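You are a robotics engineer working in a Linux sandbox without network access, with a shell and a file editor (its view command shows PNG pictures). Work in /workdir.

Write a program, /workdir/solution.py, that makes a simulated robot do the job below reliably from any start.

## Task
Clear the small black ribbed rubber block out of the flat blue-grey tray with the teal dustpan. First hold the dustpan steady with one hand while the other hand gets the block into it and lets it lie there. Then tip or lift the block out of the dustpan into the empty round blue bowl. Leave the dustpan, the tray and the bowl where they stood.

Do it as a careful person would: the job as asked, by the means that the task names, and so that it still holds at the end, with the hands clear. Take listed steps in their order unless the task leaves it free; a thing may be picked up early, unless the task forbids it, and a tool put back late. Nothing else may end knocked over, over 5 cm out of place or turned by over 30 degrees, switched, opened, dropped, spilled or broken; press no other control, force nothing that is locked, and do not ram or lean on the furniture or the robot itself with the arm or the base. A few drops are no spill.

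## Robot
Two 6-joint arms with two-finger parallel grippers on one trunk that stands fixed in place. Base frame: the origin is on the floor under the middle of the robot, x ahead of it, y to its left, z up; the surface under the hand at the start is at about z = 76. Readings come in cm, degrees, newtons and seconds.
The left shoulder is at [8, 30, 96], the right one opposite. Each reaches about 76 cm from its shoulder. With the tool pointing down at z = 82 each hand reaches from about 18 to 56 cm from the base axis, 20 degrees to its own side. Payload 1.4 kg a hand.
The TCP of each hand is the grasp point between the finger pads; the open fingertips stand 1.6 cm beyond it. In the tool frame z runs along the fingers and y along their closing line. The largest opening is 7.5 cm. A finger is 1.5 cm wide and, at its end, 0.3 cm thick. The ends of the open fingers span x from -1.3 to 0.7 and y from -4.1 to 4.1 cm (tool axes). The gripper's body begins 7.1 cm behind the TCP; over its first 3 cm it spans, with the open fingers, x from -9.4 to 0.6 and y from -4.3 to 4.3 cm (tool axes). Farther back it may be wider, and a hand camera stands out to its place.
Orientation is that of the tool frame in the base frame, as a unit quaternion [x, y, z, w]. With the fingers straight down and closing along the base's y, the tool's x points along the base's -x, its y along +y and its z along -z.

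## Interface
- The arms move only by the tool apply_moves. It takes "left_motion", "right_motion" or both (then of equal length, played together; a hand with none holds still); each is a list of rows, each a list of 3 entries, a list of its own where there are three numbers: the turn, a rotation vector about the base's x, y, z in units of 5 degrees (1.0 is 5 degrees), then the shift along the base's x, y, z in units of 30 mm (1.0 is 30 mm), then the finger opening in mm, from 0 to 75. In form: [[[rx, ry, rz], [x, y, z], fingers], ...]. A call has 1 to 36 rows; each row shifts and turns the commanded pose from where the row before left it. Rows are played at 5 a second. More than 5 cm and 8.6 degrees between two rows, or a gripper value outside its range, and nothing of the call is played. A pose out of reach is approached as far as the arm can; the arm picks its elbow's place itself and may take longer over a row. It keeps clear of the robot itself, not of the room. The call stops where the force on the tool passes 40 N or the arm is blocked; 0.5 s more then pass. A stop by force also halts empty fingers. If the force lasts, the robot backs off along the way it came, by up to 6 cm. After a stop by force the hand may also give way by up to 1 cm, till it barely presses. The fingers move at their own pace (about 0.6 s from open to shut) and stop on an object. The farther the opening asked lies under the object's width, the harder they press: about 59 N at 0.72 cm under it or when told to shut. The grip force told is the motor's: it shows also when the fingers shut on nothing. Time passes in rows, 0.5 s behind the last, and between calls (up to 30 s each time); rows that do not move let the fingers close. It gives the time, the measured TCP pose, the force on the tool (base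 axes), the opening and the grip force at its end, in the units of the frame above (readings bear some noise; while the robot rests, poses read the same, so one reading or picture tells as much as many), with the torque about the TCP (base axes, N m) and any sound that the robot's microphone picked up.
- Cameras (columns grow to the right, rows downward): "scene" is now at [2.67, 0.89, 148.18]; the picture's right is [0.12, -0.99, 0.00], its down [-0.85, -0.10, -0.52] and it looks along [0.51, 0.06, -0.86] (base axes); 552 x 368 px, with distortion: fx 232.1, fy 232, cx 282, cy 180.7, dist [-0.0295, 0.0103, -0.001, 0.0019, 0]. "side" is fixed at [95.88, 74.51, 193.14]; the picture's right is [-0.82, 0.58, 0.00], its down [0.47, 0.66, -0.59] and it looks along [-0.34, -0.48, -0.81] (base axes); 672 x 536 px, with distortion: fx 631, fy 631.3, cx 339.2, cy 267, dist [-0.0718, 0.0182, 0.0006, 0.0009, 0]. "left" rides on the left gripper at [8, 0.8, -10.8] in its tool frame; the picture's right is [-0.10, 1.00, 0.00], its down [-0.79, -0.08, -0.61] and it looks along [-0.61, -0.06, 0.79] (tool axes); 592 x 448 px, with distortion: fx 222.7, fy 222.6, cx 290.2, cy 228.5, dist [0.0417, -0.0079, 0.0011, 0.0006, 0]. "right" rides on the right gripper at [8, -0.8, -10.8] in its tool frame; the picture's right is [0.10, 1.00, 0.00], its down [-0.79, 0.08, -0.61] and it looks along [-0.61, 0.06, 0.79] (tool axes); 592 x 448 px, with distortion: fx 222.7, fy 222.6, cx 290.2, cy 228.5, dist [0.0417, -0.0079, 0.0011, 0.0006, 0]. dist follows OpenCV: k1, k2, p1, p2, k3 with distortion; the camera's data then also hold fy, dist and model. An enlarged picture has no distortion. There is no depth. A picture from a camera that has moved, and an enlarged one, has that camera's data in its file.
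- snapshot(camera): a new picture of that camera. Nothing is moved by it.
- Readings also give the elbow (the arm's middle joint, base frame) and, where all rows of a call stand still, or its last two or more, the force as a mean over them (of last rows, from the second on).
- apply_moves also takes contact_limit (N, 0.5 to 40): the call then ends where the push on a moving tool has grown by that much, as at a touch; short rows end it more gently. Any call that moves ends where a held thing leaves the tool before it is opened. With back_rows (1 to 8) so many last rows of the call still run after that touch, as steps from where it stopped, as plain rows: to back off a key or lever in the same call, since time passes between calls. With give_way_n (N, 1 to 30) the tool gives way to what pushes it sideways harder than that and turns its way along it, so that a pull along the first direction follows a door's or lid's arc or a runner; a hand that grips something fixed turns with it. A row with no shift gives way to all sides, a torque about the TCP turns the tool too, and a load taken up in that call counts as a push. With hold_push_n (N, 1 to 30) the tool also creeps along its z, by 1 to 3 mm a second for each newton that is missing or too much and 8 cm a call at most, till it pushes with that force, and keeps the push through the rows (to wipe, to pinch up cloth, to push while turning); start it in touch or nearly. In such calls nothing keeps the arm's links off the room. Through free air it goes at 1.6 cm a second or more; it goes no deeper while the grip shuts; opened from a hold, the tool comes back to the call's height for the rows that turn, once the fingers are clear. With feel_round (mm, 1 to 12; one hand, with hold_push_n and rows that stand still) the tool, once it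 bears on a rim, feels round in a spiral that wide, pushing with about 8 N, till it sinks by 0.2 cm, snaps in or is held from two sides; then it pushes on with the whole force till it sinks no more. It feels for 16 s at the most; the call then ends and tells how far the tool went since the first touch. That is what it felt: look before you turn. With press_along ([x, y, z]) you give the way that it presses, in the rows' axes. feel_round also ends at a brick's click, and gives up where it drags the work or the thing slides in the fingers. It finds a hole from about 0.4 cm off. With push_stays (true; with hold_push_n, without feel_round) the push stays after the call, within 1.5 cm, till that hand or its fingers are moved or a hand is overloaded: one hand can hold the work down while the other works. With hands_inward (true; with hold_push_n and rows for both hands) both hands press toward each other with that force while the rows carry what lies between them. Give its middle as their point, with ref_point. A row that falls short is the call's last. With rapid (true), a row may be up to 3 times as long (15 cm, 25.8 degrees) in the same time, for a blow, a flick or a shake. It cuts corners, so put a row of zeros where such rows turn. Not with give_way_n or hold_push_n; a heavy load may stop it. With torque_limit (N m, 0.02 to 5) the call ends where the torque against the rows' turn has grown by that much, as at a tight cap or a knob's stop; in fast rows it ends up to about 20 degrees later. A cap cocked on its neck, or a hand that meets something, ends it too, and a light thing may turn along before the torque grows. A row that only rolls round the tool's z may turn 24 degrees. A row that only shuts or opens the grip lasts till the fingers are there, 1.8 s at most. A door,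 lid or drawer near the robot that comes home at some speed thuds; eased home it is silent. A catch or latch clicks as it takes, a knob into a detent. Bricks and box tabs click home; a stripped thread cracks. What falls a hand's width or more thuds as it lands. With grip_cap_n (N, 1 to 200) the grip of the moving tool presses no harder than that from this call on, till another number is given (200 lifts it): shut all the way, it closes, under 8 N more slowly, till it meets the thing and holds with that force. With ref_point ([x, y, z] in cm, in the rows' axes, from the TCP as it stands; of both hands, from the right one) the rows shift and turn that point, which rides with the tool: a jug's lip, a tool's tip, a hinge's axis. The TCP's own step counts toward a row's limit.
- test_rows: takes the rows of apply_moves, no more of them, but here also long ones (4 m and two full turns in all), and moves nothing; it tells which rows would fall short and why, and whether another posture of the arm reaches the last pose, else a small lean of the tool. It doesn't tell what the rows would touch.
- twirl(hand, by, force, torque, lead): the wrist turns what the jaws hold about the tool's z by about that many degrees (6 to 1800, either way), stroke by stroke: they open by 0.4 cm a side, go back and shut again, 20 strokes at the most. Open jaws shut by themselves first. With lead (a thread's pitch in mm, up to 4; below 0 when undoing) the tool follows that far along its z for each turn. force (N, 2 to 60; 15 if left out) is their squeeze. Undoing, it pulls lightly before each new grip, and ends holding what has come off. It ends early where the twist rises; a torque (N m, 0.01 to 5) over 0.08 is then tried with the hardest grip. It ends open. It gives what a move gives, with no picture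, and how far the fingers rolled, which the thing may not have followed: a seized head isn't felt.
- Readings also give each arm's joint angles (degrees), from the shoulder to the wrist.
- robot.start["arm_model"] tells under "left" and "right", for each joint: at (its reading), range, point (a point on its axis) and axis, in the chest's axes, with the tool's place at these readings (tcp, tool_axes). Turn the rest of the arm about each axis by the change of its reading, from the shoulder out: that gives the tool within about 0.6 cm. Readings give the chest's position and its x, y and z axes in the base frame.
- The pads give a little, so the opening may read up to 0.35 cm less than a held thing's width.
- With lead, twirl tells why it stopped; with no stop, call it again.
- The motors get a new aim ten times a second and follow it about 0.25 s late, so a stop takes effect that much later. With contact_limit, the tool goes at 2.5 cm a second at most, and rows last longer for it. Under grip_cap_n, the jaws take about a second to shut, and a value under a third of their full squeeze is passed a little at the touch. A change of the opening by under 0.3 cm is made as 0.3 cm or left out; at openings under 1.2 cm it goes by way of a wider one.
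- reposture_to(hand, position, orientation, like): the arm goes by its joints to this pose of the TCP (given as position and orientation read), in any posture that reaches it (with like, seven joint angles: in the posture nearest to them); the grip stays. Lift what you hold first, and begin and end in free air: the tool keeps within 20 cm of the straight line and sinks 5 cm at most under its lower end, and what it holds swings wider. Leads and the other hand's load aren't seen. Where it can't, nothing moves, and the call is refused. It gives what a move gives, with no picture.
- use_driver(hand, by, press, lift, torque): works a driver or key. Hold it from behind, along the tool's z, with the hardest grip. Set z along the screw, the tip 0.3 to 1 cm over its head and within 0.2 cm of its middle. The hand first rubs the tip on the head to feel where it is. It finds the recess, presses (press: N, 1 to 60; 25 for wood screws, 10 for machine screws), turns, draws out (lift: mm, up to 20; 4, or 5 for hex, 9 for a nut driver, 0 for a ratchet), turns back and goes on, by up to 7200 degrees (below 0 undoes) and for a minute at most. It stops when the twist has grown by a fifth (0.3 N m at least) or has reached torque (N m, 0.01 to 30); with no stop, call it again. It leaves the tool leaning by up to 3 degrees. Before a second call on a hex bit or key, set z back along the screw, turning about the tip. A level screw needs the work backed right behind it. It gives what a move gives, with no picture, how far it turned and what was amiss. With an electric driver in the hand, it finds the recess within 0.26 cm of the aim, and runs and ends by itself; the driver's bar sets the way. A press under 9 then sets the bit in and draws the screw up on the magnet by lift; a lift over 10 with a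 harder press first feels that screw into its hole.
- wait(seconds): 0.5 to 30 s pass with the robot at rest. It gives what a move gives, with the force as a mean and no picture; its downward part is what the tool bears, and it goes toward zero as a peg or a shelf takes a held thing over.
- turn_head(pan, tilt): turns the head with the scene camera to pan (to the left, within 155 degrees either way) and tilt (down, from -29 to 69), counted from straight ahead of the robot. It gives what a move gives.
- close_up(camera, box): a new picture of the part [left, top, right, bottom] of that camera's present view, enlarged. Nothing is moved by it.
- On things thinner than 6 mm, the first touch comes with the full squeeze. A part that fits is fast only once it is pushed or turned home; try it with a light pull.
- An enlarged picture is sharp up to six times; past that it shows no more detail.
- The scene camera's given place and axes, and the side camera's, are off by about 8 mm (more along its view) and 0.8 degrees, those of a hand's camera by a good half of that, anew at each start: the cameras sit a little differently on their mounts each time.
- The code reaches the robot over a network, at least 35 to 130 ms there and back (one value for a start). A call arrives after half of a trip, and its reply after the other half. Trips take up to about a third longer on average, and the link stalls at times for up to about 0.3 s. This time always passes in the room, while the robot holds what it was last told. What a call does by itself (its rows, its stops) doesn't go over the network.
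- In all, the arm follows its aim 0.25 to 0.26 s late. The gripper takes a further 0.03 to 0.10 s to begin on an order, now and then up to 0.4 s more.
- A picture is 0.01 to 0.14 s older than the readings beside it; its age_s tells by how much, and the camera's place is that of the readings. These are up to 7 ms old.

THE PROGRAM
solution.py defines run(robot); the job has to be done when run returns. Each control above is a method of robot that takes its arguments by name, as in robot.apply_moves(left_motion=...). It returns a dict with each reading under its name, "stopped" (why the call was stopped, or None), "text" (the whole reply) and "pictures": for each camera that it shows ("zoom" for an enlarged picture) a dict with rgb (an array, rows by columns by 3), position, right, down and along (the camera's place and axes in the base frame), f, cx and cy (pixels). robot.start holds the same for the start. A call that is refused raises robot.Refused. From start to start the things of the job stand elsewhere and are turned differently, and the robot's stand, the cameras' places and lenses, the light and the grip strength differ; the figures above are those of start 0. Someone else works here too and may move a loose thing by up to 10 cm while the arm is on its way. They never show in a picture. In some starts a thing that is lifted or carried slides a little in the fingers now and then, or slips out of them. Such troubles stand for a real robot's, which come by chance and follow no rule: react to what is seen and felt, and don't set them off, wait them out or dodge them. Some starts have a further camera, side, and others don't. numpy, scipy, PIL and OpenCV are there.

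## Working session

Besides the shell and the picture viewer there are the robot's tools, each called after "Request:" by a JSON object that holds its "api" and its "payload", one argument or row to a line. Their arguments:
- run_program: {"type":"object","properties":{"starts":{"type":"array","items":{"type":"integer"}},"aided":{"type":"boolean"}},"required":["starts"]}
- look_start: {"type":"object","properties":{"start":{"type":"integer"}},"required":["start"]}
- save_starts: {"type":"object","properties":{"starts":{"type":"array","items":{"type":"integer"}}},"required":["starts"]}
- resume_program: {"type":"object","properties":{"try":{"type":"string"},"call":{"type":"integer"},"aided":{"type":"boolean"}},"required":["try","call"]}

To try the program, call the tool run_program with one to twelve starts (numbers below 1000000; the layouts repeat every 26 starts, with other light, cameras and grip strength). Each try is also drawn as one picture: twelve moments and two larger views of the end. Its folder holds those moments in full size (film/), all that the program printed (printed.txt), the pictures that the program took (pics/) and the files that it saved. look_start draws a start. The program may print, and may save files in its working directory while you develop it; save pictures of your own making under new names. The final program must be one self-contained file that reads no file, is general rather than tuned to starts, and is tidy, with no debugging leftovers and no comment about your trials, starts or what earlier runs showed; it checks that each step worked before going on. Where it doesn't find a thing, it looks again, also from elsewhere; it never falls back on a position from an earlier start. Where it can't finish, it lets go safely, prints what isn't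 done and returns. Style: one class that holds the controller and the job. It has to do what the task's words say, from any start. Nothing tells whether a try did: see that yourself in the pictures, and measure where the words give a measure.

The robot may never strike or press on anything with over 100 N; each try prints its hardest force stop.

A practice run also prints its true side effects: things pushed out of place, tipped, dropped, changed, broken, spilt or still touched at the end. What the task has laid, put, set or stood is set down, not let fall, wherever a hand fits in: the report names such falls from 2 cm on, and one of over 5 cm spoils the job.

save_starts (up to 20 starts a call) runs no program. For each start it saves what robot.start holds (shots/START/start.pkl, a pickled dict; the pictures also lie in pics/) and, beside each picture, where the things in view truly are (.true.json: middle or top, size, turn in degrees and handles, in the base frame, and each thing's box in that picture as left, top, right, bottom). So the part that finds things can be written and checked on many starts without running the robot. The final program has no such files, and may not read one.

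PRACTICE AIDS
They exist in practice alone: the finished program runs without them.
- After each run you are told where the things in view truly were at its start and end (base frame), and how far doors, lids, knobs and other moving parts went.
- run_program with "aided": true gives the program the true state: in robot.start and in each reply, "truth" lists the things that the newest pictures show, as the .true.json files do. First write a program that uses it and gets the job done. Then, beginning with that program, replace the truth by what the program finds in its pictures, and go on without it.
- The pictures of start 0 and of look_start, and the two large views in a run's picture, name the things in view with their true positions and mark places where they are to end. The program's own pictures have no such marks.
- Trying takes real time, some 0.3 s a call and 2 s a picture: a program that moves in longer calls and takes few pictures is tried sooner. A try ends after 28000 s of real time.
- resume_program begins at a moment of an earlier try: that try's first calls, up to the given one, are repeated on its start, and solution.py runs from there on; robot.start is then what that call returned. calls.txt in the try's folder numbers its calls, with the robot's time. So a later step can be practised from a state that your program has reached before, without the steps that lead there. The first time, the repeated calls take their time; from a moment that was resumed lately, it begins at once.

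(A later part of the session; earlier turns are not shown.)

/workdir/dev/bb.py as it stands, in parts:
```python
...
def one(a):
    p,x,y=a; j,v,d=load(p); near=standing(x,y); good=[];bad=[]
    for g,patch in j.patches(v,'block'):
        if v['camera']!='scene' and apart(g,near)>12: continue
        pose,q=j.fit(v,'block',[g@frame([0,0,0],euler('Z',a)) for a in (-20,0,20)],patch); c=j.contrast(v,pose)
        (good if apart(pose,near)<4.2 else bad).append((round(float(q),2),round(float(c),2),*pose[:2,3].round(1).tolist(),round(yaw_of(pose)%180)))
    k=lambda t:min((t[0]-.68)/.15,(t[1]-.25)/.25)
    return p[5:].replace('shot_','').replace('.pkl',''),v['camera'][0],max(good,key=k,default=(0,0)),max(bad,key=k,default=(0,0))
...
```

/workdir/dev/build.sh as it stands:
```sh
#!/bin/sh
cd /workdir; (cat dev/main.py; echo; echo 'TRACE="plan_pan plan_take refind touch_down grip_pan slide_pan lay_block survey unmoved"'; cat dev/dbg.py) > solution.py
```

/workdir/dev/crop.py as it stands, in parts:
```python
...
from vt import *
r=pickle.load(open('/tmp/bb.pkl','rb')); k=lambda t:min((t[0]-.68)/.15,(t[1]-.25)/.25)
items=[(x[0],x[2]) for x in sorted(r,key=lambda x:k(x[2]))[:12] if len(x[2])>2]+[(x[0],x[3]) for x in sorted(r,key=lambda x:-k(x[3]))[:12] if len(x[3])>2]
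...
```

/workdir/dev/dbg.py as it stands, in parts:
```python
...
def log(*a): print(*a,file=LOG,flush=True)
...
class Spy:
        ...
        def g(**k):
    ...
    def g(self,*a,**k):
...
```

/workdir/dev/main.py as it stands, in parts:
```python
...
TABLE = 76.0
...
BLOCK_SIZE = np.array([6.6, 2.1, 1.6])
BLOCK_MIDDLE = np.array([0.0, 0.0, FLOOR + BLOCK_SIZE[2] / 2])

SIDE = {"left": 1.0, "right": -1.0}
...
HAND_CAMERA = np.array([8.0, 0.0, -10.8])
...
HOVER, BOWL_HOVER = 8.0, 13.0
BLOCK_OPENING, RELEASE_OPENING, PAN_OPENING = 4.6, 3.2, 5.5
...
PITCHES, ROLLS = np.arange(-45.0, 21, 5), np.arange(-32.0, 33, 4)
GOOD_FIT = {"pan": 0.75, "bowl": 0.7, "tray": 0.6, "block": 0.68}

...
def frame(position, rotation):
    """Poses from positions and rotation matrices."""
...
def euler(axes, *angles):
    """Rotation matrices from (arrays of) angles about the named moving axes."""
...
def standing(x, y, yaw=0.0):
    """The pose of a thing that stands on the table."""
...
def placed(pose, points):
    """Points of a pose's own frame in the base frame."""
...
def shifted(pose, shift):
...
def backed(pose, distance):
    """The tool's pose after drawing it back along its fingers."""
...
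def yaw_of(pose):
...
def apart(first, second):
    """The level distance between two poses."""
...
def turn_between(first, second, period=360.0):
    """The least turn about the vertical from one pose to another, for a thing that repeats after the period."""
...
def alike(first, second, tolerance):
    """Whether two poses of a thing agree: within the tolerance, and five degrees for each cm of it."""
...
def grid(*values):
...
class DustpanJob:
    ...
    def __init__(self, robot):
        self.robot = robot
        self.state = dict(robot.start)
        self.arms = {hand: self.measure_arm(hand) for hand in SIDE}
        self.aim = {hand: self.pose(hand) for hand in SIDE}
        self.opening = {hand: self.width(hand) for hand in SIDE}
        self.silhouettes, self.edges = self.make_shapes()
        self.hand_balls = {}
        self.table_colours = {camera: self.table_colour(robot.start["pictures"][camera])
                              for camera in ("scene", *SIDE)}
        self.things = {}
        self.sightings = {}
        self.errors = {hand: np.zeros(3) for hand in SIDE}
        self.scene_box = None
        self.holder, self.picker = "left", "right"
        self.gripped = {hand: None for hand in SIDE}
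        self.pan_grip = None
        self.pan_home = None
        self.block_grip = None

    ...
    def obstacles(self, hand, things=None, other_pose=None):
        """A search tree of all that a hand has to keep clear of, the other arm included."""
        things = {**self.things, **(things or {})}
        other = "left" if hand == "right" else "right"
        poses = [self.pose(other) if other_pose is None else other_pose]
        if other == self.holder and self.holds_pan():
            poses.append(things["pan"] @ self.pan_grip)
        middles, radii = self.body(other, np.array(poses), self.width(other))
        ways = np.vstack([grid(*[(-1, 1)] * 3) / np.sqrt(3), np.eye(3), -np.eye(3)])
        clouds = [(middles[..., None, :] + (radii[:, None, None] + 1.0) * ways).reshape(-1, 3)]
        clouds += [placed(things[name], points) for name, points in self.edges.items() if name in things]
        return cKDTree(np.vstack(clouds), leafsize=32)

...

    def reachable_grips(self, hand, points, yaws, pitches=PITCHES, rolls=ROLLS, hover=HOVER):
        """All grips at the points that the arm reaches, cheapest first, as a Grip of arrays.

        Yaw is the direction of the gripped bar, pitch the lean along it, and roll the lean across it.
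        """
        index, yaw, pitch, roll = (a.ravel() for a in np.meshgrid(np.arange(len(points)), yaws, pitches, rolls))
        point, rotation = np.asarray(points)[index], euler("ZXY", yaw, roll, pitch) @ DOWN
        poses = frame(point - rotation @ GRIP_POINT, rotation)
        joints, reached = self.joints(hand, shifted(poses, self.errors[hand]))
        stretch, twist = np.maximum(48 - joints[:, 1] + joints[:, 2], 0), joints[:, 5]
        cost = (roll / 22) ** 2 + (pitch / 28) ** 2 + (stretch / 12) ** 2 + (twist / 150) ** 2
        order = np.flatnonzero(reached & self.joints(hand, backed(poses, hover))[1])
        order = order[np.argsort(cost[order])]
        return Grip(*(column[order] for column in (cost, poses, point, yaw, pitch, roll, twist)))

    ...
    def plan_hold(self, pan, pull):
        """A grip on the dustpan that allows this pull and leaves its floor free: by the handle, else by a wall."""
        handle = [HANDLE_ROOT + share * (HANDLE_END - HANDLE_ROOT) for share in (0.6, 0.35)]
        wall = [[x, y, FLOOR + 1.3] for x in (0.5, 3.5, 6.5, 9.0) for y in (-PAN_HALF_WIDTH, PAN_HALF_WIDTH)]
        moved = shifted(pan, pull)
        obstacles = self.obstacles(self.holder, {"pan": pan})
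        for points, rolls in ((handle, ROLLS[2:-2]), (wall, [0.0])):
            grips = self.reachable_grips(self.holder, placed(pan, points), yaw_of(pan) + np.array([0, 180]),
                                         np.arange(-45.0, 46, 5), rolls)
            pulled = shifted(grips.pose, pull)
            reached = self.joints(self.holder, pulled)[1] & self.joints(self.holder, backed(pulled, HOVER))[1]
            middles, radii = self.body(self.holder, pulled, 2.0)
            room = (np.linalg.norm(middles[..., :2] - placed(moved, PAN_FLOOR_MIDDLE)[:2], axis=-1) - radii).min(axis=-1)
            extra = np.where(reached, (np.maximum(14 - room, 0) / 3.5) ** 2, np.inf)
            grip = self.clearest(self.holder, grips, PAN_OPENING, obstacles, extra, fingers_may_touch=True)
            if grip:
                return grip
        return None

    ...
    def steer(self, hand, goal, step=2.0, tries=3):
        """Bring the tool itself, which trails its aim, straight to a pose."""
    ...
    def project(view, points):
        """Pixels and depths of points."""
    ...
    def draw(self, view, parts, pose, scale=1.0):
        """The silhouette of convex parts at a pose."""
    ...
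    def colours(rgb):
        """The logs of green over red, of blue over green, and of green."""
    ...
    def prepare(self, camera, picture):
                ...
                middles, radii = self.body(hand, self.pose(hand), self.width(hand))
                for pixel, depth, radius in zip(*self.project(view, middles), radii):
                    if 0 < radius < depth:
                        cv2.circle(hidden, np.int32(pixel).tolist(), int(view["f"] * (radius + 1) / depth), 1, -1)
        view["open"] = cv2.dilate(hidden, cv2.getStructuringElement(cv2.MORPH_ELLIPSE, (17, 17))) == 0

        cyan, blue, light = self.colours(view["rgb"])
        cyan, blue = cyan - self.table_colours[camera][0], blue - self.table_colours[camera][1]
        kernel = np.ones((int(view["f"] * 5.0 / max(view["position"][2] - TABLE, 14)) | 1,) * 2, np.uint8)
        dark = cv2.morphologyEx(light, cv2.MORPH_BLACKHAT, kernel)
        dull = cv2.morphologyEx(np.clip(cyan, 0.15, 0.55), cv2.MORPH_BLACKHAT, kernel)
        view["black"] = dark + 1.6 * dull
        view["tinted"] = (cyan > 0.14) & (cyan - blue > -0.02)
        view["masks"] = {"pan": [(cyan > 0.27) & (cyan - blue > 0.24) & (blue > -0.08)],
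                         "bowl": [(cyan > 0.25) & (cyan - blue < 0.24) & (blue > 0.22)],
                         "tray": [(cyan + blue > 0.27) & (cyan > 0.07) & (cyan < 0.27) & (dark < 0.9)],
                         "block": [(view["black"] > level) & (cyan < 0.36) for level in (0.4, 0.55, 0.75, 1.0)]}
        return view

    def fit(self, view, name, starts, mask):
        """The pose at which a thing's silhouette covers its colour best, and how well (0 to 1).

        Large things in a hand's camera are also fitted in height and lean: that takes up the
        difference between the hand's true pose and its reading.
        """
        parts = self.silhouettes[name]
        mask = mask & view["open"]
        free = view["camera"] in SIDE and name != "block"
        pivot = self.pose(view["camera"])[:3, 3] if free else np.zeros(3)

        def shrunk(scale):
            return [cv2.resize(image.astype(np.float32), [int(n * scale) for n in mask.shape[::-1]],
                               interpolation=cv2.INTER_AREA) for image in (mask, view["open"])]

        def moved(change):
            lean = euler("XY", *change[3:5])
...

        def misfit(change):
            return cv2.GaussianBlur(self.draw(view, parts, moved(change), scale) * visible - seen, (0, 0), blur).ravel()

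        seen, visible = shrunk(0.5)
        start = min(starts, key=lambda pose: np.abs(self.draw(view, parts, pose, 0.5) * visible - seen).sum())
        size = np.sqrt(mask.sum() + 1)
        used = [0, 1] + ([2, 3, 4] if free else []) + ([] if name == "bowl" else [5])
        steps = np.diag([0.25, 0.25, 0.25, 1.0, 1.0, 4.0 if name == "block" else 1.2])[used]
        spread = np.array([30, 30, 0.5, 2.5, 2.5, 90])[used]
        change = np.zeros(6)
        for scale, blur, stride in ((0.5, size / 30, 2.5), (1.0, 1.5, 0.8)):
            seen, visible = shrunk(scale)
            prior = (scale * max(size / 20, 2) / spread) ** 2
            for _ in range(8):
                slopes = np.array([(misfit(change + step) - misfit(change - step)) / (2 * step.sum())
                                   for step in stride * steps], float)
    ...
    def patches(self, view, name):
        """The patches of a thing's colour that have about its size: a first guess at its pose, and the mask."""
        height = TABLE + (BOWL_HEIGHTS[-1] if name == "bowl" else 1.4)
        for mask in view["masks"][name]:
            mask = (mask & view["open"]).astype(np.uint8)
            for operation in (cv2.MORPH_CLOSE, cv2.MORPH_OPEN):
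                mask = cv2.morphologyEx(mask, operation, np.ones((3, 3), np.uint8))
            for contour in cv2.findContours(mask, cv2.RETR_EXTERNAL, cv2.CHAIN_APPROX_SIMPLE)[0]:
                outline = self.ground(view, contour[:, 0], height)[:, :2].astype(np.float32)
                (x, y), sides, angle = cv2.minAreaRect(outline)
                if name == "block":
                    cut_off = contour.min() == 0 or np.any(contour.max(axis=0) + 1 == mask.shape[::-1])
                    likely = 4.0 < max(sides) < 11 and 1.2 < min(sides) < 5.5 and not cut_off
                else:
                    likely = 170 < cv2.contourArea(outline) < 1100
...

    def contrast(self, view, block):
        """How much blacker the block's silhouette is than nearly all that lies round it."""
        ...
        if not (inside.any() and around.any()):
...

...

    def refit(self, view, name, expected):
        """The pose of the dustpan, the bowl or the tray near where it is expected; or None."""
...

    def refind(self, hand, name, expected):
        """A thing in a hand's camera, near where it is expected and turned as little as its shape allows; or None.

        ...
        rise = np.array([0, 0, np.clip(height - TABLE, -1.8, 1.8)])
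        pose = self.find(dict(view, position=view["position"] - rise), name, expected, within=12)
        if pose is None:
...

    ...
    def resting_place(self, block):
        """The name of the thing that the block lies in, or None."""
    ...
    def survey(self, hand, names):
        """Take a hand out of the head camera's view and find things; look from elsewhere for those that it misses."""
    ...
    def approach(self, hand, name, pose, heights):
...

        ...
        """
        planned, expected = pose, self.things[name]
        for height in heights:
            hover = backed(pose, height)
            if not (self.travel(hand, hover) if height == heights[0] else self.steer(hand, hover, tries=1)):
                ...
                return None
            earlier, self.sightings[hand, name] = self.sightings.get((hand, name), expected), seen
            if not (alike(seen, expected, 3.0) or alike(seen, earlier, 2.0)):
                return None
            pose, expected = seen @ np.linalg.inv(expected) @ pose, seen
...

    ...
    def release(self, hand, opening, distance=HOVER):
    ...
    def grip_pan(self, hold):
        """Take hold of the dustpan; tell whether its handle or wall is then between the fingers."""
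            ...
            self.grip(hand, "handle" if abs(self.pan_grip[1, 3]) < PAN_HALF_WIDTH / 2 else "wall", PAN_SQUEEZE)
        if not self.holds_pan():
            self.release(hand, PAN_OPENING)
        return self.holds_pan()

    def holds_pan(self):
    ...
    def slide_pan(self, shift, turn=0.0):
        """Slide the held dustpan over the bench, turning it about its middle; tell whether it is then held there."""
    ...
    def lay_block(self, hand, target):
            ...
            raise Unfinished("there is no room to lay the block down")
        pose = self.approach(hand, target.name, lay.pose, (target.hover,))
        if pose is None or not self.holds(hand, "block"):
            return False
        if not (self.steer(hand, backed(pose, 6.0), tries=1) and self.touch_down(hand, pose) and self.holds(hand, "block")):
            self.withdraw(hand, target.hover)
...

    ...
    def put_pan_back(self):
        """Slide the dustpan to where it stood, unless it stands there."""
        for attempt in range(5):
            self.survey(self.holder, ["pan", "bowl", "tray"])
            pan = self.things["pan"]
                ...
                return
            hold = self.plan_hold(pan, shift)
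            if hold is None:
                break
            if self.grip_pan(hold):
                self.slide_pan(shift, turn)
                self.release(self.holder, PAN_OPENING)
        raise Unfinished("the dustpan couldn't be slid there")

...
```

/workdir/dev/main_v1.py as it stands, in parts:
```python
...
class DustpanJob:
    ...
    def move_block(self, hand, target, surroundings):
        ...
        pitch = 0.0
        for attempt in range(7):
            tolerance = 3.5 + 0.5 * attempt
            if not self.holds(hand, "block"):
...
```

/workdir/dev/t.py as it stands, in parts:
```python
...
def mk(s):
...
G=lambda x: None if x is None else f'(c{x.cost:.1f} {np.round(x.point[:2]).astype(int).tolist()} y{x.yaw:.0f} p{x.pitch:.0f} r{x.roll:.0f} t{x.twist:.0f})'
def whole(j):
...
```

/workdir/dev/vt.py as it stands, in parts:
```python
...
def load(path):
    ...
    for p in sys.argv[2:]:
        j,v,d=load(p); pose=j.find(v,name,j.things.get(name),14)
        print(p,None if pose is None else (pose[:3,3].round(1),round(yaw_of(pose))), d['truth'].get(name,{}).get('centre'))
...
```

View /tmp/o.png

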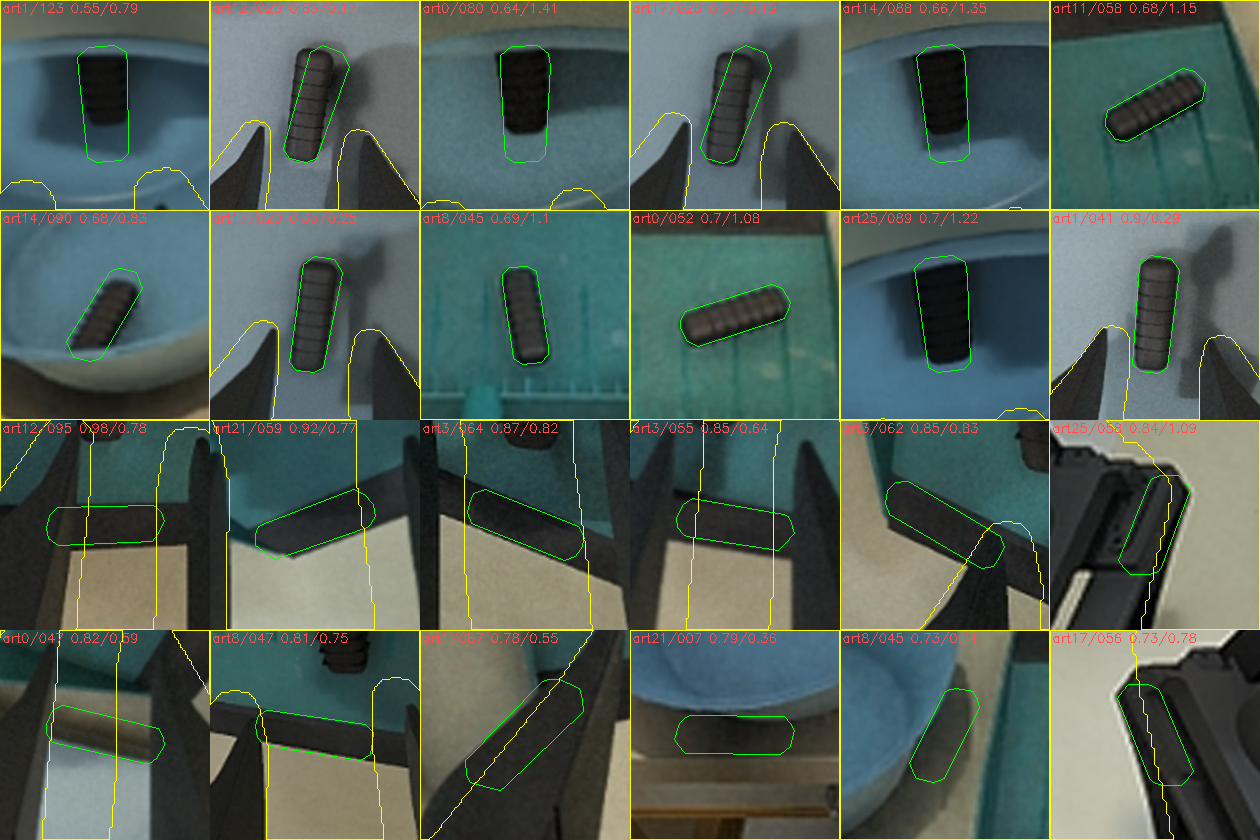

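```bash
cd /workdir && cp dev/main.py dev/main_v2.py && python - <<'E'
s=open('dev/main.py').read()
def rep(a,b,n=1):
    global s
    assert s.count(a)==n,(a,s.count(a))
    s=s.replace(a,b)
rep('''        kernel = np.ones((int(view["f"] * 5.0 / max(view["position"][2] - TABLE, 14)) | 1,) * 2, np.uint8)
        dark = cv2.morphologyEx(light, cv2.MORPH_BLACKHAT, kernel)
''','''        scale = view["f"] / max(view["position"][2] - TABLE, 14)
        rib, kernel = (np.ones((int(scale * size) | 1,) * 2, np.uint8) for size in (RIB, 5.0))
        dark = cv2.morphologyEx(cv2.morphologyEx(light, cv2.MORPH_OPEN, rib), cv2.MORPH_BLACKHAT, kernel)
''')
rep('''BLOCK_MIDDLE = np''','''RIB = 0.95
BLOCK_MIDDLE = np''')
open('dev/main.py','w').write(s)
E
export OMP_NUM_THREADS=1; python dev/bb.py; python dev/crop.py
```

```text
117 worst true:
  014_start1/123 l (0.55, 0.79, 53.3, 27.7, 14)
  012_start0/080 l (0.64, 1.53, 56.2, 28.5, 160)
  013_start14/088 l (0.67, 1.48, 60.6, 26.5, 163)
  014_start17/020 r (0.82, 0.24, 44.8, -24.8, 83)
  013_start11/058 s (0.68, 1.19, 55.6, -4.2, 124)
  014_start12/020 r (0.69, 0.25, 54.4, -29.4, 82)
  014_start17/026 r (0.72, 0.26, 45.2, -24.6, 72)
  012_start8/045 s (0.69, 1.16, 53.8, -0.3, 7)
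  013_start14/090 s (0.69, 0.91, 57.7, 27.3, 164)
  014_start25/089 l (0.69, 1.37, 64.4, 22.5, 162)
  012_start0/052 s (0.7, 1.12, 52.8, -7.1, 111)
  014_start12/100 s (0.71, 1.13, 51.0, -7.6, 5)
  013_start14/058 s (0.72, 1.12, 51.9, -9.0, 113)
  013_start17/056 s (0.73, 1.16, 52.5, -8.5, 124)
best false:
  014_start12/095 r (1.0, 0.8, 62.5, -1.8, 91) true (0.88, 1.34)
  014_start21/059 l (0.92, 0.68, 58.2, -7.7, 88) true (0.93, 1.05)
  012_start3/062 l (0.87, 0.82, 60.4, -13.6, 74) true (0.92, 1.3)
  014_start1/087 r (0.87, 0.68, 57.1, -3.6, 92) true (0.88, 0.79)
  012_start3/055 r (0.85, 0.61, 61.7, -2.5, 86) true (0.9, 1.43)
  012_start3/064 l (0.84, 0.74, 61.0, -7.8, 90) true (0.89, 1.3)
  012_start8/047 l (0.8, 0.68, 61.4, 0.1, 90) true (0.76, 1.31)
  014_start25/058 s (0.8, 1.1, 51.9, 50.1, 2) true (0.76, 1.14)
```

View /tmp/o.png

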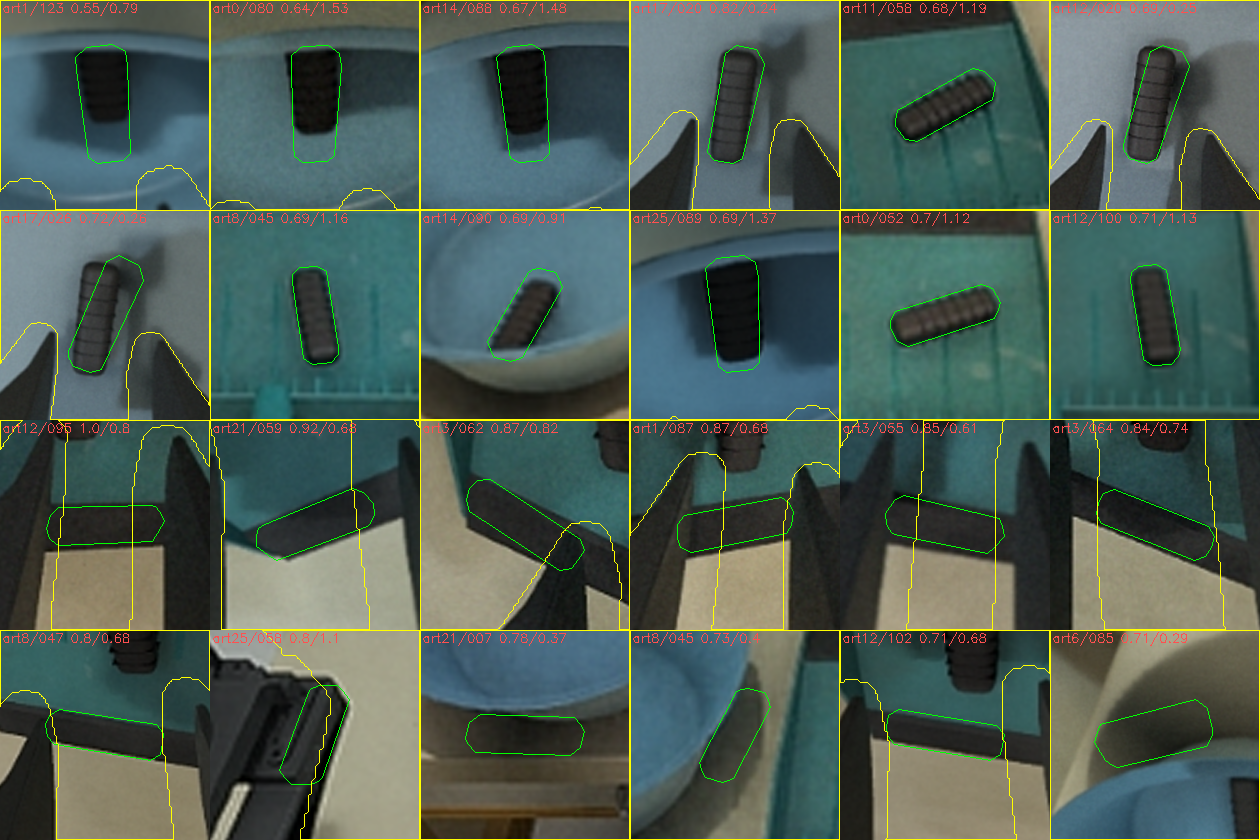

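```bash
cd /workdir && cp dev/main_v2.py dev/main.py && python - <<'E'
s=open('dev/main.py').read()
def rep(a,b,n=1):
    global s
    assert s.count(a)==n,(a,s.count(a))
    s=s.replace(a,b)
a=s.index('    def contrast('); b=s.index('    def refit(')
s=s[:a]+'''    def outline_match(self, view, places):
        """For blocks at rows of x, y and yaw, how much of the outline the picture shows as a sharp edge (0 to 1)."""
        middle = np.c_[places[:, :2], np.full(len(places), TABLE + BLOCK_MIDDLE[2])]
        ray = middle - view["position"]
        distance = np.linalg.norm(ray, axis=1, keepdims=True)
        along = euler("Z", places[:, 2])[..., 0]
        across = np.cross(along, ray / distance)
        slant = np.linalg.norm(across, axis=1, keepdims=True)
        length = BLOCK_SIZE[0] / 2 + 0.45 * np.sqrt(1 - slant ** 2) / slant
        margin = np.maximum(2.0 * distance / view["f"], 0.2)
        outline = np.vstack([grid(np.linspace(-0.8, 0.8, 11), [-1, 1]), grid([-1, 1], np.linspace(-0.5, 0.5, 5))])
        black, seen = [], 1.0
        for out in (-margin, margin):
            axes = np.stack([along * (length + out / slant), across / slant * (BLOCK_SIZE[1] / 2 + out)], axis=1)
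            pixels = self.project(view, middle[:, None] + outline @ axes)[0].astype(np.float32)
            black.append(cv2.remap(view["black"], pixels, None, cv2.INTER_LINEAR))
            seen = seen * cv2.remap(view["open"].astype(np.uint8), pixels, None, cv2.INTER_NEAREST)
        return (np.tanh((black[0] - black[1]) / 0.4) * seen).mean(axis=1)

    def fit_block(self, view, guess):
        """The block's pose near a guess, going by its outline, which tells it from its shadow; and how well it fits."""
        place = np.r_[guess[:2, 3], yaw_of(guess)]
        for step in (0.3, 0.08):
            places = place + grid(*[np.arange(-5, 6)] * 3) * [step, step, 18 * step]
            match = self.outline_match(view, places)
            place = places[np.argmax(match)]
        return standing(*place), match.max()

    def find(self, view, name, near=None):
        """Search a picture for a patch of a thing's colour and shape, if need be near a pose; its pose, or None."""
        turns = {"pan": range(0, 360, 15), "tray": range(0, 180, 15), "bowl": [0]}
        best_score, best = -np.inf, None
        for guess, patch in self.patches(view, name):
            if near is not None and apart(guess, near) > 12:
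                continue
            if name == "block":
                pose, quality = self.fit_block(view, guess)
                score = quality + 0.3 * bool(self.resting_place(pose))
            else:
                starts = [standing(*guess[:2, 3], yaw_of(guess) + turn) for turn in turns[name]]
                pose, quality = self.fit(view, name, starts, patch)
                score = quality
            if near is not None:
                score -= 0.015 * apart(pose, near) + 0.003 * abs(turn_between(near, pose, 180))
            if quality > GOOD_FIT[name] and score > best_score:
                best_score, best = score, pose
        return best

'''+s[b:]
rep('name, expected, within=12)','name, expected)')
rep('''free = view["camera"] in SIDE and name != "block"''','''free = view["camera"] in SIDE''')
rep('4.0 if name == "block" else 1.2]','1.2]')
rep('''        Large things in a hand's camera are also fitted''','''        In a hand's camera it is also fitted''')
open('dev/main.py','w').write(s)
b=open('dev/bb.py').read()
b=b.replace("pose,q=j.fit(v,'block',[g@frame([0,0,0],euler('Z',a)) for a in (-20,0,20)],patch); c=j.contrast(v,pose)","pose,q=j.fit_block(v,g); c=bool(j.resting_place(pose))").replace("min((t[0]-.68)/.15,(t[1]-.25)/.25)","t[0]")
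open('dev/bb.py','w').write(b)
b=open('dev/crop.py').read().replace("min((t[0]-.68)/.15,(t[1]-.25)/.25)","t[0]"); open('dev/crop.py','w').write(b)
E
export OMP_NUM_THREADS=1; time python dev/bb.py; python dev/crop.py
```

```text
117 worst true:
  014_start1/123 l (0.69, 1.0, 53.3, 27.9, 23)
  012_start0/080 l (0.7, 1.0, 54.5, 29.0, 164)
  012_start3/064 l (0.71, 1.0, 51.6, -9.3, 14)
  012_start8/019 r (0.74, 1.0, 59.6, -23.7, 92)
  014_start17/018 r (0.76, 1.0, 44.7, -24.8, 88)
  013_start17/018 r (0.77, 1.0, 44.6, -24.7, 88)
  013_start14/088 l (0.78, 1.0, 59.7, 26.7, 157)
  014_start12/131 l (0.79, 1.0, 47.5, 26.1, 18)
  014_start13/044 r (0.79, 1.0, 50.3, -5.0, 84)
  013_start6/022 r (0.8, 1.0, 54.3, -30.4, 89)
  012_start8/040 r (0.81, 1.0, 55.1, 1.8, 13)
  012_start0/047 r (0.82, 1.0, 52.6, -7.4, 113)
  014_start25/062 l (0.82, 1.0, 52.5, -5.5, 107)
  012_start3/028 r (0.83, 1.0, 54.7, -30.7, 90)
best false:
  014_start25/058 s (0.87, 0.0, 66.1, 12.2, 160) true (0.99, 1.0)
  013_start17/056 s (0.85, 0.0, 52.4, 11.4, 162) true (1.0, 1.0)
  014_start1/007 s (0.82, 0.0, 37.2, -42.1, 175) true (0.96, 0.0)
  014_start17/153 s (0.82, 0.0, 50.5, 14.9, 171) true (0.99, 1.0)
  012_start8/045 s (0.81, 0.0, 56.5, 17.8, 153) true (0.99, 1.0)
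  013_start11/058 s (0.8, 0.0, 52.8, 17.1, 173) true (1.0, 1.0)
  014_start25/007 s (0.79, 0.0, 79.3, 42.8, 173) true (0.97, 0.0)
  012_start8/007 s (0.78, 0.0, 35.8, -37.8, 5) true (0.97, 0.0)
real	0m8.189s
user	0m14.580s
sys	0m1.252s
```

View /tmp/o.png

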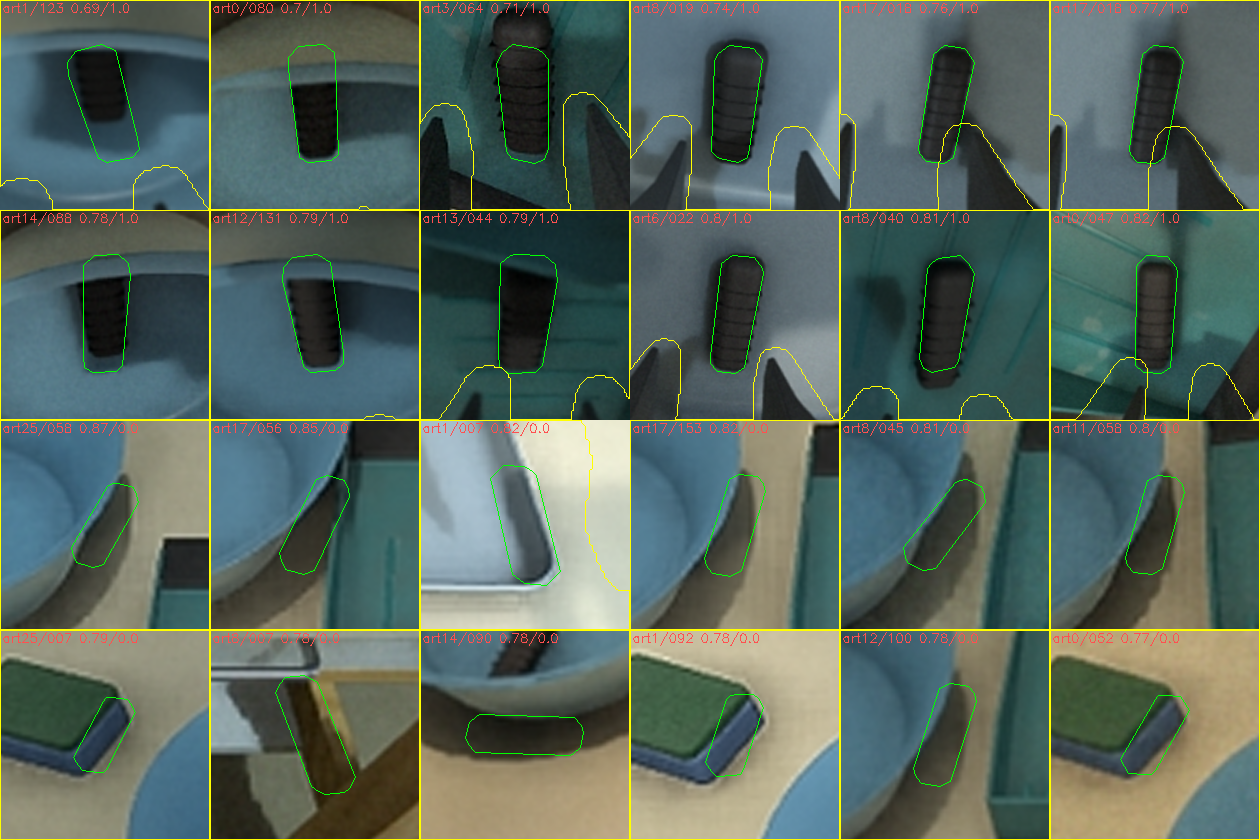

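```bash
cd /workdir && cat > /tmp/bc.py <<'E'
import sys; sys.path.insert(0,'/workdir/dev')
from vt import *
r=pickle.load(open('/tmp/bb.pkl','rb')); T={};F=[]
for n,cam,g,b in r:
    a,s=n.split('/'); j,v,d=load(f'runs/{a}/shot_{s}.pkl'); c,bl,l=j.colours(v['rgb']); tc=j.table_colours[v['camera']]; c=c-tc[0]; bl=bl-tc[1]
    for k,x in enumerate((g,b)):
        if len(x)<3 or x[0]<.62: continue
        m=cv2.erode(j.draw(v,j.silhouettes['block'],standing(*x[2:5])),np.ones((3,3)))>0
        row=[np.median(q[m]) for q in (c,bl,np.exp(l),v['black'])]
        (F.append((cam,x[0],*np.round(row,2).tolist(),n)) if k else T.setdefault(cam=='s',[]).append(row))
for k in T: print('head' if k else 'hand',np.percentile(T[k],[0,5,50,95,100],axis=0).round(2).T.tolist())
for f in sorted(F,key=lambda f:-f[1])[:34]: print(f)
E
python /tmp/bc.py
```

```text
head [[0.04, 0.05, 0.06, 0.09, 0.17], [0.13, 0.14, 0.17, 0.2, 0.22], [41.28, 44.45, 52.15, 61.72, 67.05], [0.82, 0.86, 1.3, 1.39, 1.39]]
hand [[0.02, 0.02, 0.05, 0.14, 0.28], [0.1, 0.12, 0.17, 0.21, 0.26], [17.47, 22.29, 39.56, 65.33, 75.29], [0.71, 0.76, 1.42, 1.75, 2.07]]
('s', 0.87, 0.05999999865889549, 0.019999999552965164, 67.41000366210938, 0.9700000286102295, '014_start25/058')
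('s', 0.85, 0.03999999910593033, 0.009999999776482582, 53.939998626708984, 1.2100000381469727, '013_start17/056')
('s', 0.82, 0.18000000715255737, 0.20999999344348907, 100.22000122070312, 0.6700000166893005, '014_start1/007')
('s', 0.82, 0.05000000074505806, 0.029999999329447746, 79.87000274658203, 0.949999988079071, '014_start17/153')
('s', 0.81, 0.07000000029802322, 0.05000000074505806, 60.36000061035156, 1.1200000047683716, '012_start8/045')
('s', 0.8, 0.05999999865889549, 0.03999999910593033, 57.13999938964844, 1.1200000047683716, '013_start11/058')
('s', 0.79, 0.28999999165534973, 0.3199999928474426, 63.0, 0.9200000166893005, '014_start25/007')
('s', 0.78, -0.1899999976158142, -0.5, 44.880001068115234, 0.9399999976158142, '012_start8/007')
('s', 0.78, 0.05999999865889549, -0.009999999776482582, 39.95000076293945, 1.149999976158142, '013_start14/090')
('s', 0.78, 0.28999999165534973, 0.3100000023841858, 81.05999755859375, 0.7799999713897705, '014_start1/092')
('s', 0.78, 0.05000000074505806, 0.029999999329447746, 66.4000015258789, 1.0299999713897705, '014_start12/100')
('s', 0.77, 0.27000001072883606, 0.33000001311302185, 73.0, 0.8100000023841858, '012_start0/052')
('s', 0.77, 0.30000001192092896, 0.3700000047683716, 50.66999816894531, 0.9399999976158142, '012_start24/007')
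('s', 0.77, -0.0, -0.6100000143051147, 75.54000091552734, 0.5099999904632568, '012_start3/007')
('s', 0.77, 0.029999999329447746, 0.019999999552965164, 61.79999923706055, 1.059999942779541, '012_start3/060')
('s', 0.77, 0.2800000011920929, 0.3499999940395355, 81.36000061035156, 0.7799999713897705, '014_start1/125')
('s', 0.76, 0.2800000011920929, 0.3499999940395355, 72.86000061035156, 0.800000011920929, '012_start0/007')
('l', 0.76, 0.05999999865889549, 0.17000000178813934, 38.16999816894531, 1.0399999618530273, '012_start0/056')
('s', 0.76, 0.27000001072883606, 0.3100000023841858, 72.81999969482422, 0.7799999713897705, '012_start0/082')
('s', 0.76, 0.27000001072883606, 0.3700000047683716, 65.0, 0.7900000214576721, '014_start13/007')
('s', 0.76, 0.2800000011920929, 0.36000001430511475, 65.44000244140625, 0.7799999713897705, '014_start13/049')
('s', 0.76, 0.05999999865889549, 0.03999999910593033, 77.7699966430664, 0.9200000166893005, '014_start17/007')
('s', 0.75, 0.2800000011920929, 0.3700000047683716, 51.93000030517578, 0.9200000166893005, '012_start24/048')
('s', 0.75, 0.2800000011920929, 0.36000001430511475, 58.84000015258789, 0.8600000143051147, '013_start11/007')
('s', 0.75, 0.33000001311302185, 0.36000001430511475, 68.16000366210938, 0.75, '013_start14/007')
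('s', 0.75, 0.029999999329447746, 0.009999999776482582, 69.94000244140625, 0.7200000286102295, '013_start14/058')
('s', 0.75, 0.05999999865889549, 0.029999999329447746, 78.33999633789062, 0.8999999761581421, '013_start17/007')
('s', 0.75, 0.05000000074505806, 0.019999999552965164, 55.790000915527344, 0.7699999809265137, '014_start21/057')
('s', 0.74, 0.25999999046325684, 0.25999999046325684, 65.52999877929688, 0.7599999904632568, '011_start2/082')
('l', 0.74, 0.07000000029802322, 0.17000000178813934, 45.720001220703125, 0.9399999976158142, '014_start21/059')
('s', 0.73, 0.03999999910593033, 0.029999999329447746, 78.7300033569336, 0.9300000071525574, '011_start2/052')
('s', 0.73, 0.05000000074505806, 0.029999999329447746, 75.66999816894531, 0.8600000143051147, '013_start6/055')
('s', 0.72, 0.03999999910593033, -0.0, 39.209999084472656, 0.8399999737739563, '014_start21/007')
('s', 0.71, -0.05000000074505806, -0.15000000596046448, 45.900001525878906, 0.8700000047683716, '013_start6/007')
```

```bash
cd /workdir && python - <<'E'
s=open('dev/main.py').read()
def rep(a,b,n=1):
    global s
    assert s.count(a)==n,(a,s.count(a))
    s=s.replace(a,b)
rep('''        view["masks"] = {"pan"''','''        neutral = (cyan < 0.36) & (blue > 0.07) & (blue < 0.3)
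        view["masks"] = {"pan"''')
rep('(view["black"] > level) & (cyan < 0.36) for level','(view["black"] > level) & neutral for level')
rep('''                score = quality + 0.3 * bool(self.resting_place(pose))
''','''                if near is None and not self.resting_place(pose):
                    quality -= 0.25     # out on the bench, it has to be beyond doubt
''')
rep('''                score = quality
            if near is not None:''','''            score = quality
            if near is not None:''')
rep('"block": 0.68}','"block": 0.6}')
rep('likely = 4.0 < max(sides) < 11','likely = 3.5 < max(sides) < 11')
# planner
rep('''clouds += [placed(things[name], points) for name, points in self.edges.items() if name in things]
        return cKDTree(np.vstack(clouds), leafsize=32)''','''clouds += [placed(things[name], points) for name, points in self.edges.items() if name in things]
        return cKDTree(np.vstack([points.reshape(-1, 3) for points in clouds]), leafsize=32)''')
rep('''clouds = [(middles[..., None, :] + (radii[:, None, None] + 1.0) * ways).reshape(-1, 3)]''','''clouds = [middles[..., None, :] + (radii[:, None, None] + 1.0) * ways]''')
rep('''        obstacles = self.obstacles(self.holder, {"pan": pan})
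        for points, rolls in ((handle, ROLLS[2:-2]), (wall, [0.0])):
''','''        passing = {name: shifted(self.things[name], np.linspace(0, -pull, 5)) for name in ("bowl", "tray")}
        obstacles = self.obstacles(self.holder, {"pan": pan, **passing})
        for points, rolls, cost in ((handle, ROLLS[2:-2], 0.0), (wall, [0.0], 6.0)):
''')
rep('extra = np.where(reached, (np.maximum(14 - room, 0) / 3.5) ** 2, np.inf)','extra = np.where(reached, cost + (np.maximum(14 - room, 0) / 3.5) ** 2, np.inf)')
rep('''            pulled = shifted(grips.pose, pull)
            reached = self.joints(self.holder, pulled)[1] & self.joints(self.holder, backed(pulled, HOVER))[1]
''','''            pulled = shifted(grips.pose, pull)
            reached = self.reach(self.holder, pulled, HOVER)[1]
''')
rep('''        joints, reached = self.joints(hand, shifted(poses, self.errors[hand]))
''','''        joints, reached = self.reach(hand, poses, hover)
''')
rep('''        order = np.flatnonzero(reached & self.joints(hand, backed(poses, hover))[1])
''','''        for camera in self.tried[hand]:
            cost += 2.0 * (np.linalg.norm(placed(poses, HAND_CAMERA) - camera, axis=1) < 4.0)
        order = np.flatnonzero(reached)
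''')
rep('''        Yaw is the direction of the gripped bar, pitch the lean along it, and roll the lean across it.
''','''        Yaw is the direction of the gripped bar, pitch the lean along it, and roll the lean across it.
        A grip like one that was tried before costs more, so that a new attempt looks from elsewhere.
''')
rep('''    def reachable_grips(''','''    def reach(self, hand, poses, hover):
        """The arm's angles at poses, allowing for the hand's last error, and whether it can come down on them."""
        joints, reached = self.joints(hand, shifted(poses, self.errors[hand]))
        return joints, reached & self.joints(hand, backed(poses, hover))[1]

    def reachable_grips(''')
rep('''        self.sightings = {}
''','''        self.sightings = {}
        self.tried = {hand: [] for hand in SIDE}
''')
rep('''        planned, expected = pose, self.things[name]
''','''        planned, expected = pose, self.things[name]
        self.tried[hand].append(placed(pose, HAND_CAMERA))
''')
rep('if not (alike(seen, expected, 3.0) or alike(seen, earlier, 2.0)):','if not alike(seen, expected, 7.0 if alike(seen, earlier, 2.0) and earlier is not expected else 3.0):')
rep('''            earlier, self.sightings[hand, name] = self.sightings.get((hand, name), expected), seen
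            if not alike(seen, expected, 7.0 if alike(seen, earlier, 2.0) and earlier is not expected else 3.0):
''','''            earlier, self.sightings[hand, name] = self.sightings.get((hand, name)), seen
            if not alike(seen, expected, 7.0 if earlier is not None and alike(seen, earlier, 2.0) else 3.0):
''')
rep('lay.pose, (target.hover,))','lay.pose, (target.hover, target.hover - 3.0))')
rep('''        if not (self.steer(hand, backed(pose, 6.0), tries=1) and self.touch_down''','''        if not (self.steer(hand, backed(pose, 5.0), tries=1) and self.touch_down''')
rep('''        if not self.holds_pan():
            self.release(hand, PAN_OPENING)
        return self.holds_pan()
''','''        expected = self.sightings[hand, "pan"]
        seen = self.refind(hand, "pan", expected)
        if not self.holds_pan() or seen is not None and not alike(seen, expected, 3.0):
            self.release(hand, PAN_OPENING)
        return self.holds_pan()
''')
rep('''            hold = self.plan_hold(pan, shift)
            if hold is None:
                break
            if self.grip_pan(hold):
                self.slide_pan(shift, turn)
''','''            for share in (1.0, 0.75, 0.5, 0.25):
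                hold = self.plan_hold(pan, share * shift)
                if hold:
                    break
            if hold and self.grip_pan(hold):
                self.slide_pan(share * shift, share * turn)
''')
rep('''        for attempt in range(5):
            self.survey(self.holder, ["pan", "bowl", "tray"])''','''        for attempt in range(7):
            self.survey(self.holder, ["pan", "bowl", "tray"])''')
open('dev/main.py','w').write(s)
E
sed -i "s/j.find(v,name,j.things.get(name),14)/j.find(v,name)/" dev/vt.py
export OMP_NUM_THREADS=1; python dev/bb.py | sed -n '1,5p;16,24p'; cat > /tmp/t21.py <<'E'
import sys; sys.path.insert(0,'dev')
from t import *
for x,y,a in ((64.3,-3.8,1),(65.6,-4.5,1),(67,-8,0),(66,0,10)):
    j=mk(21); j.things['pan']=standing(x,y,a)
    try:
        whole(j); print('   back:',[G(j.plan_hold(j.things['pan'],s*(standing(x,y)-j.things['pan'])[:3,3])) for s in (1,.75)])
    except Exception as e: print(repr(e))
whole(mk(24)); whole(mk(8))
E
python /tmp/t21.py
```

```text
117 worst true:
  014_start1/123 l (0.69, 1.0, 53.3, 27.9, 23)
  012_start0/080 l (0.7, 1.0, 54.5, 29.0, 166)
  012_start3/064 l (0.71, 1.0, 51.6, -9.3, 14)
  012_start8/019 r (0.75, 1.0, 59.6, -23.7, 91)
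best false:
  014_start1/007 s (0.82, 0.0, 37.2, -42.1, 175) true (0.96, 0.0)
  013_start14/007 s (0.78, 0.0, 50.8, 24.0, 104) true (0.97, 0.0)
  013_start14/090 s (0.78, 0.0, 51.1, 24.1, 102) true (0.85, 1.0)
  012_start0/007 s (0.76, 0.0, 47.2, 23.1, 110) true (0.96, 0.0)
  012_start0/056 l (0.76, 0.0, 62.3, -6.9, 86) true (0.99, 1.0)
  012_start0/082 s (0.76, 0.0, 47.1, 24.4, 105) true (0.98, 1.0)
  013_start14/058 s (0.76, 0.0, 51.1, 23.2, 98) true (1.0, 1.0)
  014_start21/059 l (0.74, 0.0, 58.1, -8.0, 84) true (0.99, 1.0)
(c1.8 [52, -4] y1 p-30 r-8 t38) [-13.4   4. ] [ 3.  -2.5] 20 (c2.4 [54, -30] y-90 p-20 r0 t-93) 4.6 (c1.5 [54, -4] y20 p-20 r8 t-9) (c5.9 [54, -4] y20 p-15 r-20 t55) 4.6 (c1.6 [50, 26] y30 p-5 r0 t33) 1.7/3.2s
   back: ['(c1.7 [39, 0] y1 p-30 r0 t44)', '(c1.7 [39, 0] y1 p-30 r0 t44)']
(c1.9 [54, -5] y1 p-35 r-8 t37) [-14.3   4. ] [ 3.  -2.5] 20 (c2.3 [54, -30] y-90 p-20 r0 t-93) 4.6 (c1.4 [54, -4] y20 p-20 r8 t-8) (c6.7 [54, -4] y20 p-15 r-20 t55) 4.6 (c1.6 [50, 26] y30 p-5 r0 t33) 1.9/3.3s
   back: ['(c1.7 [39, -1] y1 p-30 r-4 t45)', '(c1.7 [39, -1] y1 p-30 r0 t45)']
(c2.5 [55, -8] y0 p-35 r-16 t40) [-15.2   0. ] [6. 5.] 120 (c2.7 [54, -30] y-90 p10 r0 t-81) 4.6 (c1.9 [58, -4] y290 p10 r20 t-89) (c6.8 [58, -4] y-70 p-40 r8 t-36) 4.6 (c3.7 [47, 27] y0 p-35 r0 t5) 1.7/3.5s
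   back: ['(c1.9 [40, -8] y0 p-35 r-8 t49)', '(c1.7 [40, -8] y0 p-30 r-4 t49)']
(c1.9 [54, -2] y10 p-35 r-4 t43) [-14.5   0. ] [ 6. -5.] 20 (c4.9 [54, -30] y-90 p-20 r0 t-93) 4.6 (c4.0 [57, -4] y20 p-25 r16 t-9) (c6.8 [57, -4] y20 p-30 r-16 t55) 4.6 (c3.1 [47, 25] y30 p-25 r0 t38) 1.8/3.7s
   back: ['(c1.7 [40, -2] y10 p-30 r-4 t55)', '(c1.7 [40, -2] y10 p-30 r0 t55)']
(c10.9 [58, 8] y8 p-40 r0 t29) [-13.8   4. ] [6.  2.5] 140 (c1.0 [54, -30] y-90 p0 r0 t-85) 4.6 (c0.5 [49, -2] y320 p0 r8 t-68) (c2.4 [49, -2] y-40 p-20 r0 t-3) 4.6 (c1.9 [54, 30] y15 p-10 r-4 t13) 0.8/2.3s
(c1.6 [50, -3] y0 p-30 r0 t36) [-11.4   4. ] [ 3.  -2.5] 20 (c3.6 [59, -25] y90 p-20 r-8 t87) 4.6 (c2.6 [54, -3] y20 p-20 r16 t-10) (c6.3 [54, -3] y20 p-30 r-8 t55) 4.6 (c2.9 [54, 26] y30 p-25 r-4 t35) 2.4/4.5s
```

```bash
cd /workdir; sh dev/build.sh; cat > dev/q.sh <<'E'
#!/bin/sh
# only what is unusual in runs
for d in "$@"; do echo "== $d"; grep "^plan_pan" $d/log.txt | cut -c1-110; grep "= False\|= None" $d/log.txt | grep -v "^survey" | sed 's/, 76.0\]/]/g; s/, 0, 0\]/]/g' | cut -c1-110 | uniq -c | head -12; grep "STOP\|NOTE" $d/log.txt | sed 's/ off\[.*\] F/ F/' | cut -c1-250 | head; cat $d/printed.txt; done
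E
```

```text
(no output)
```

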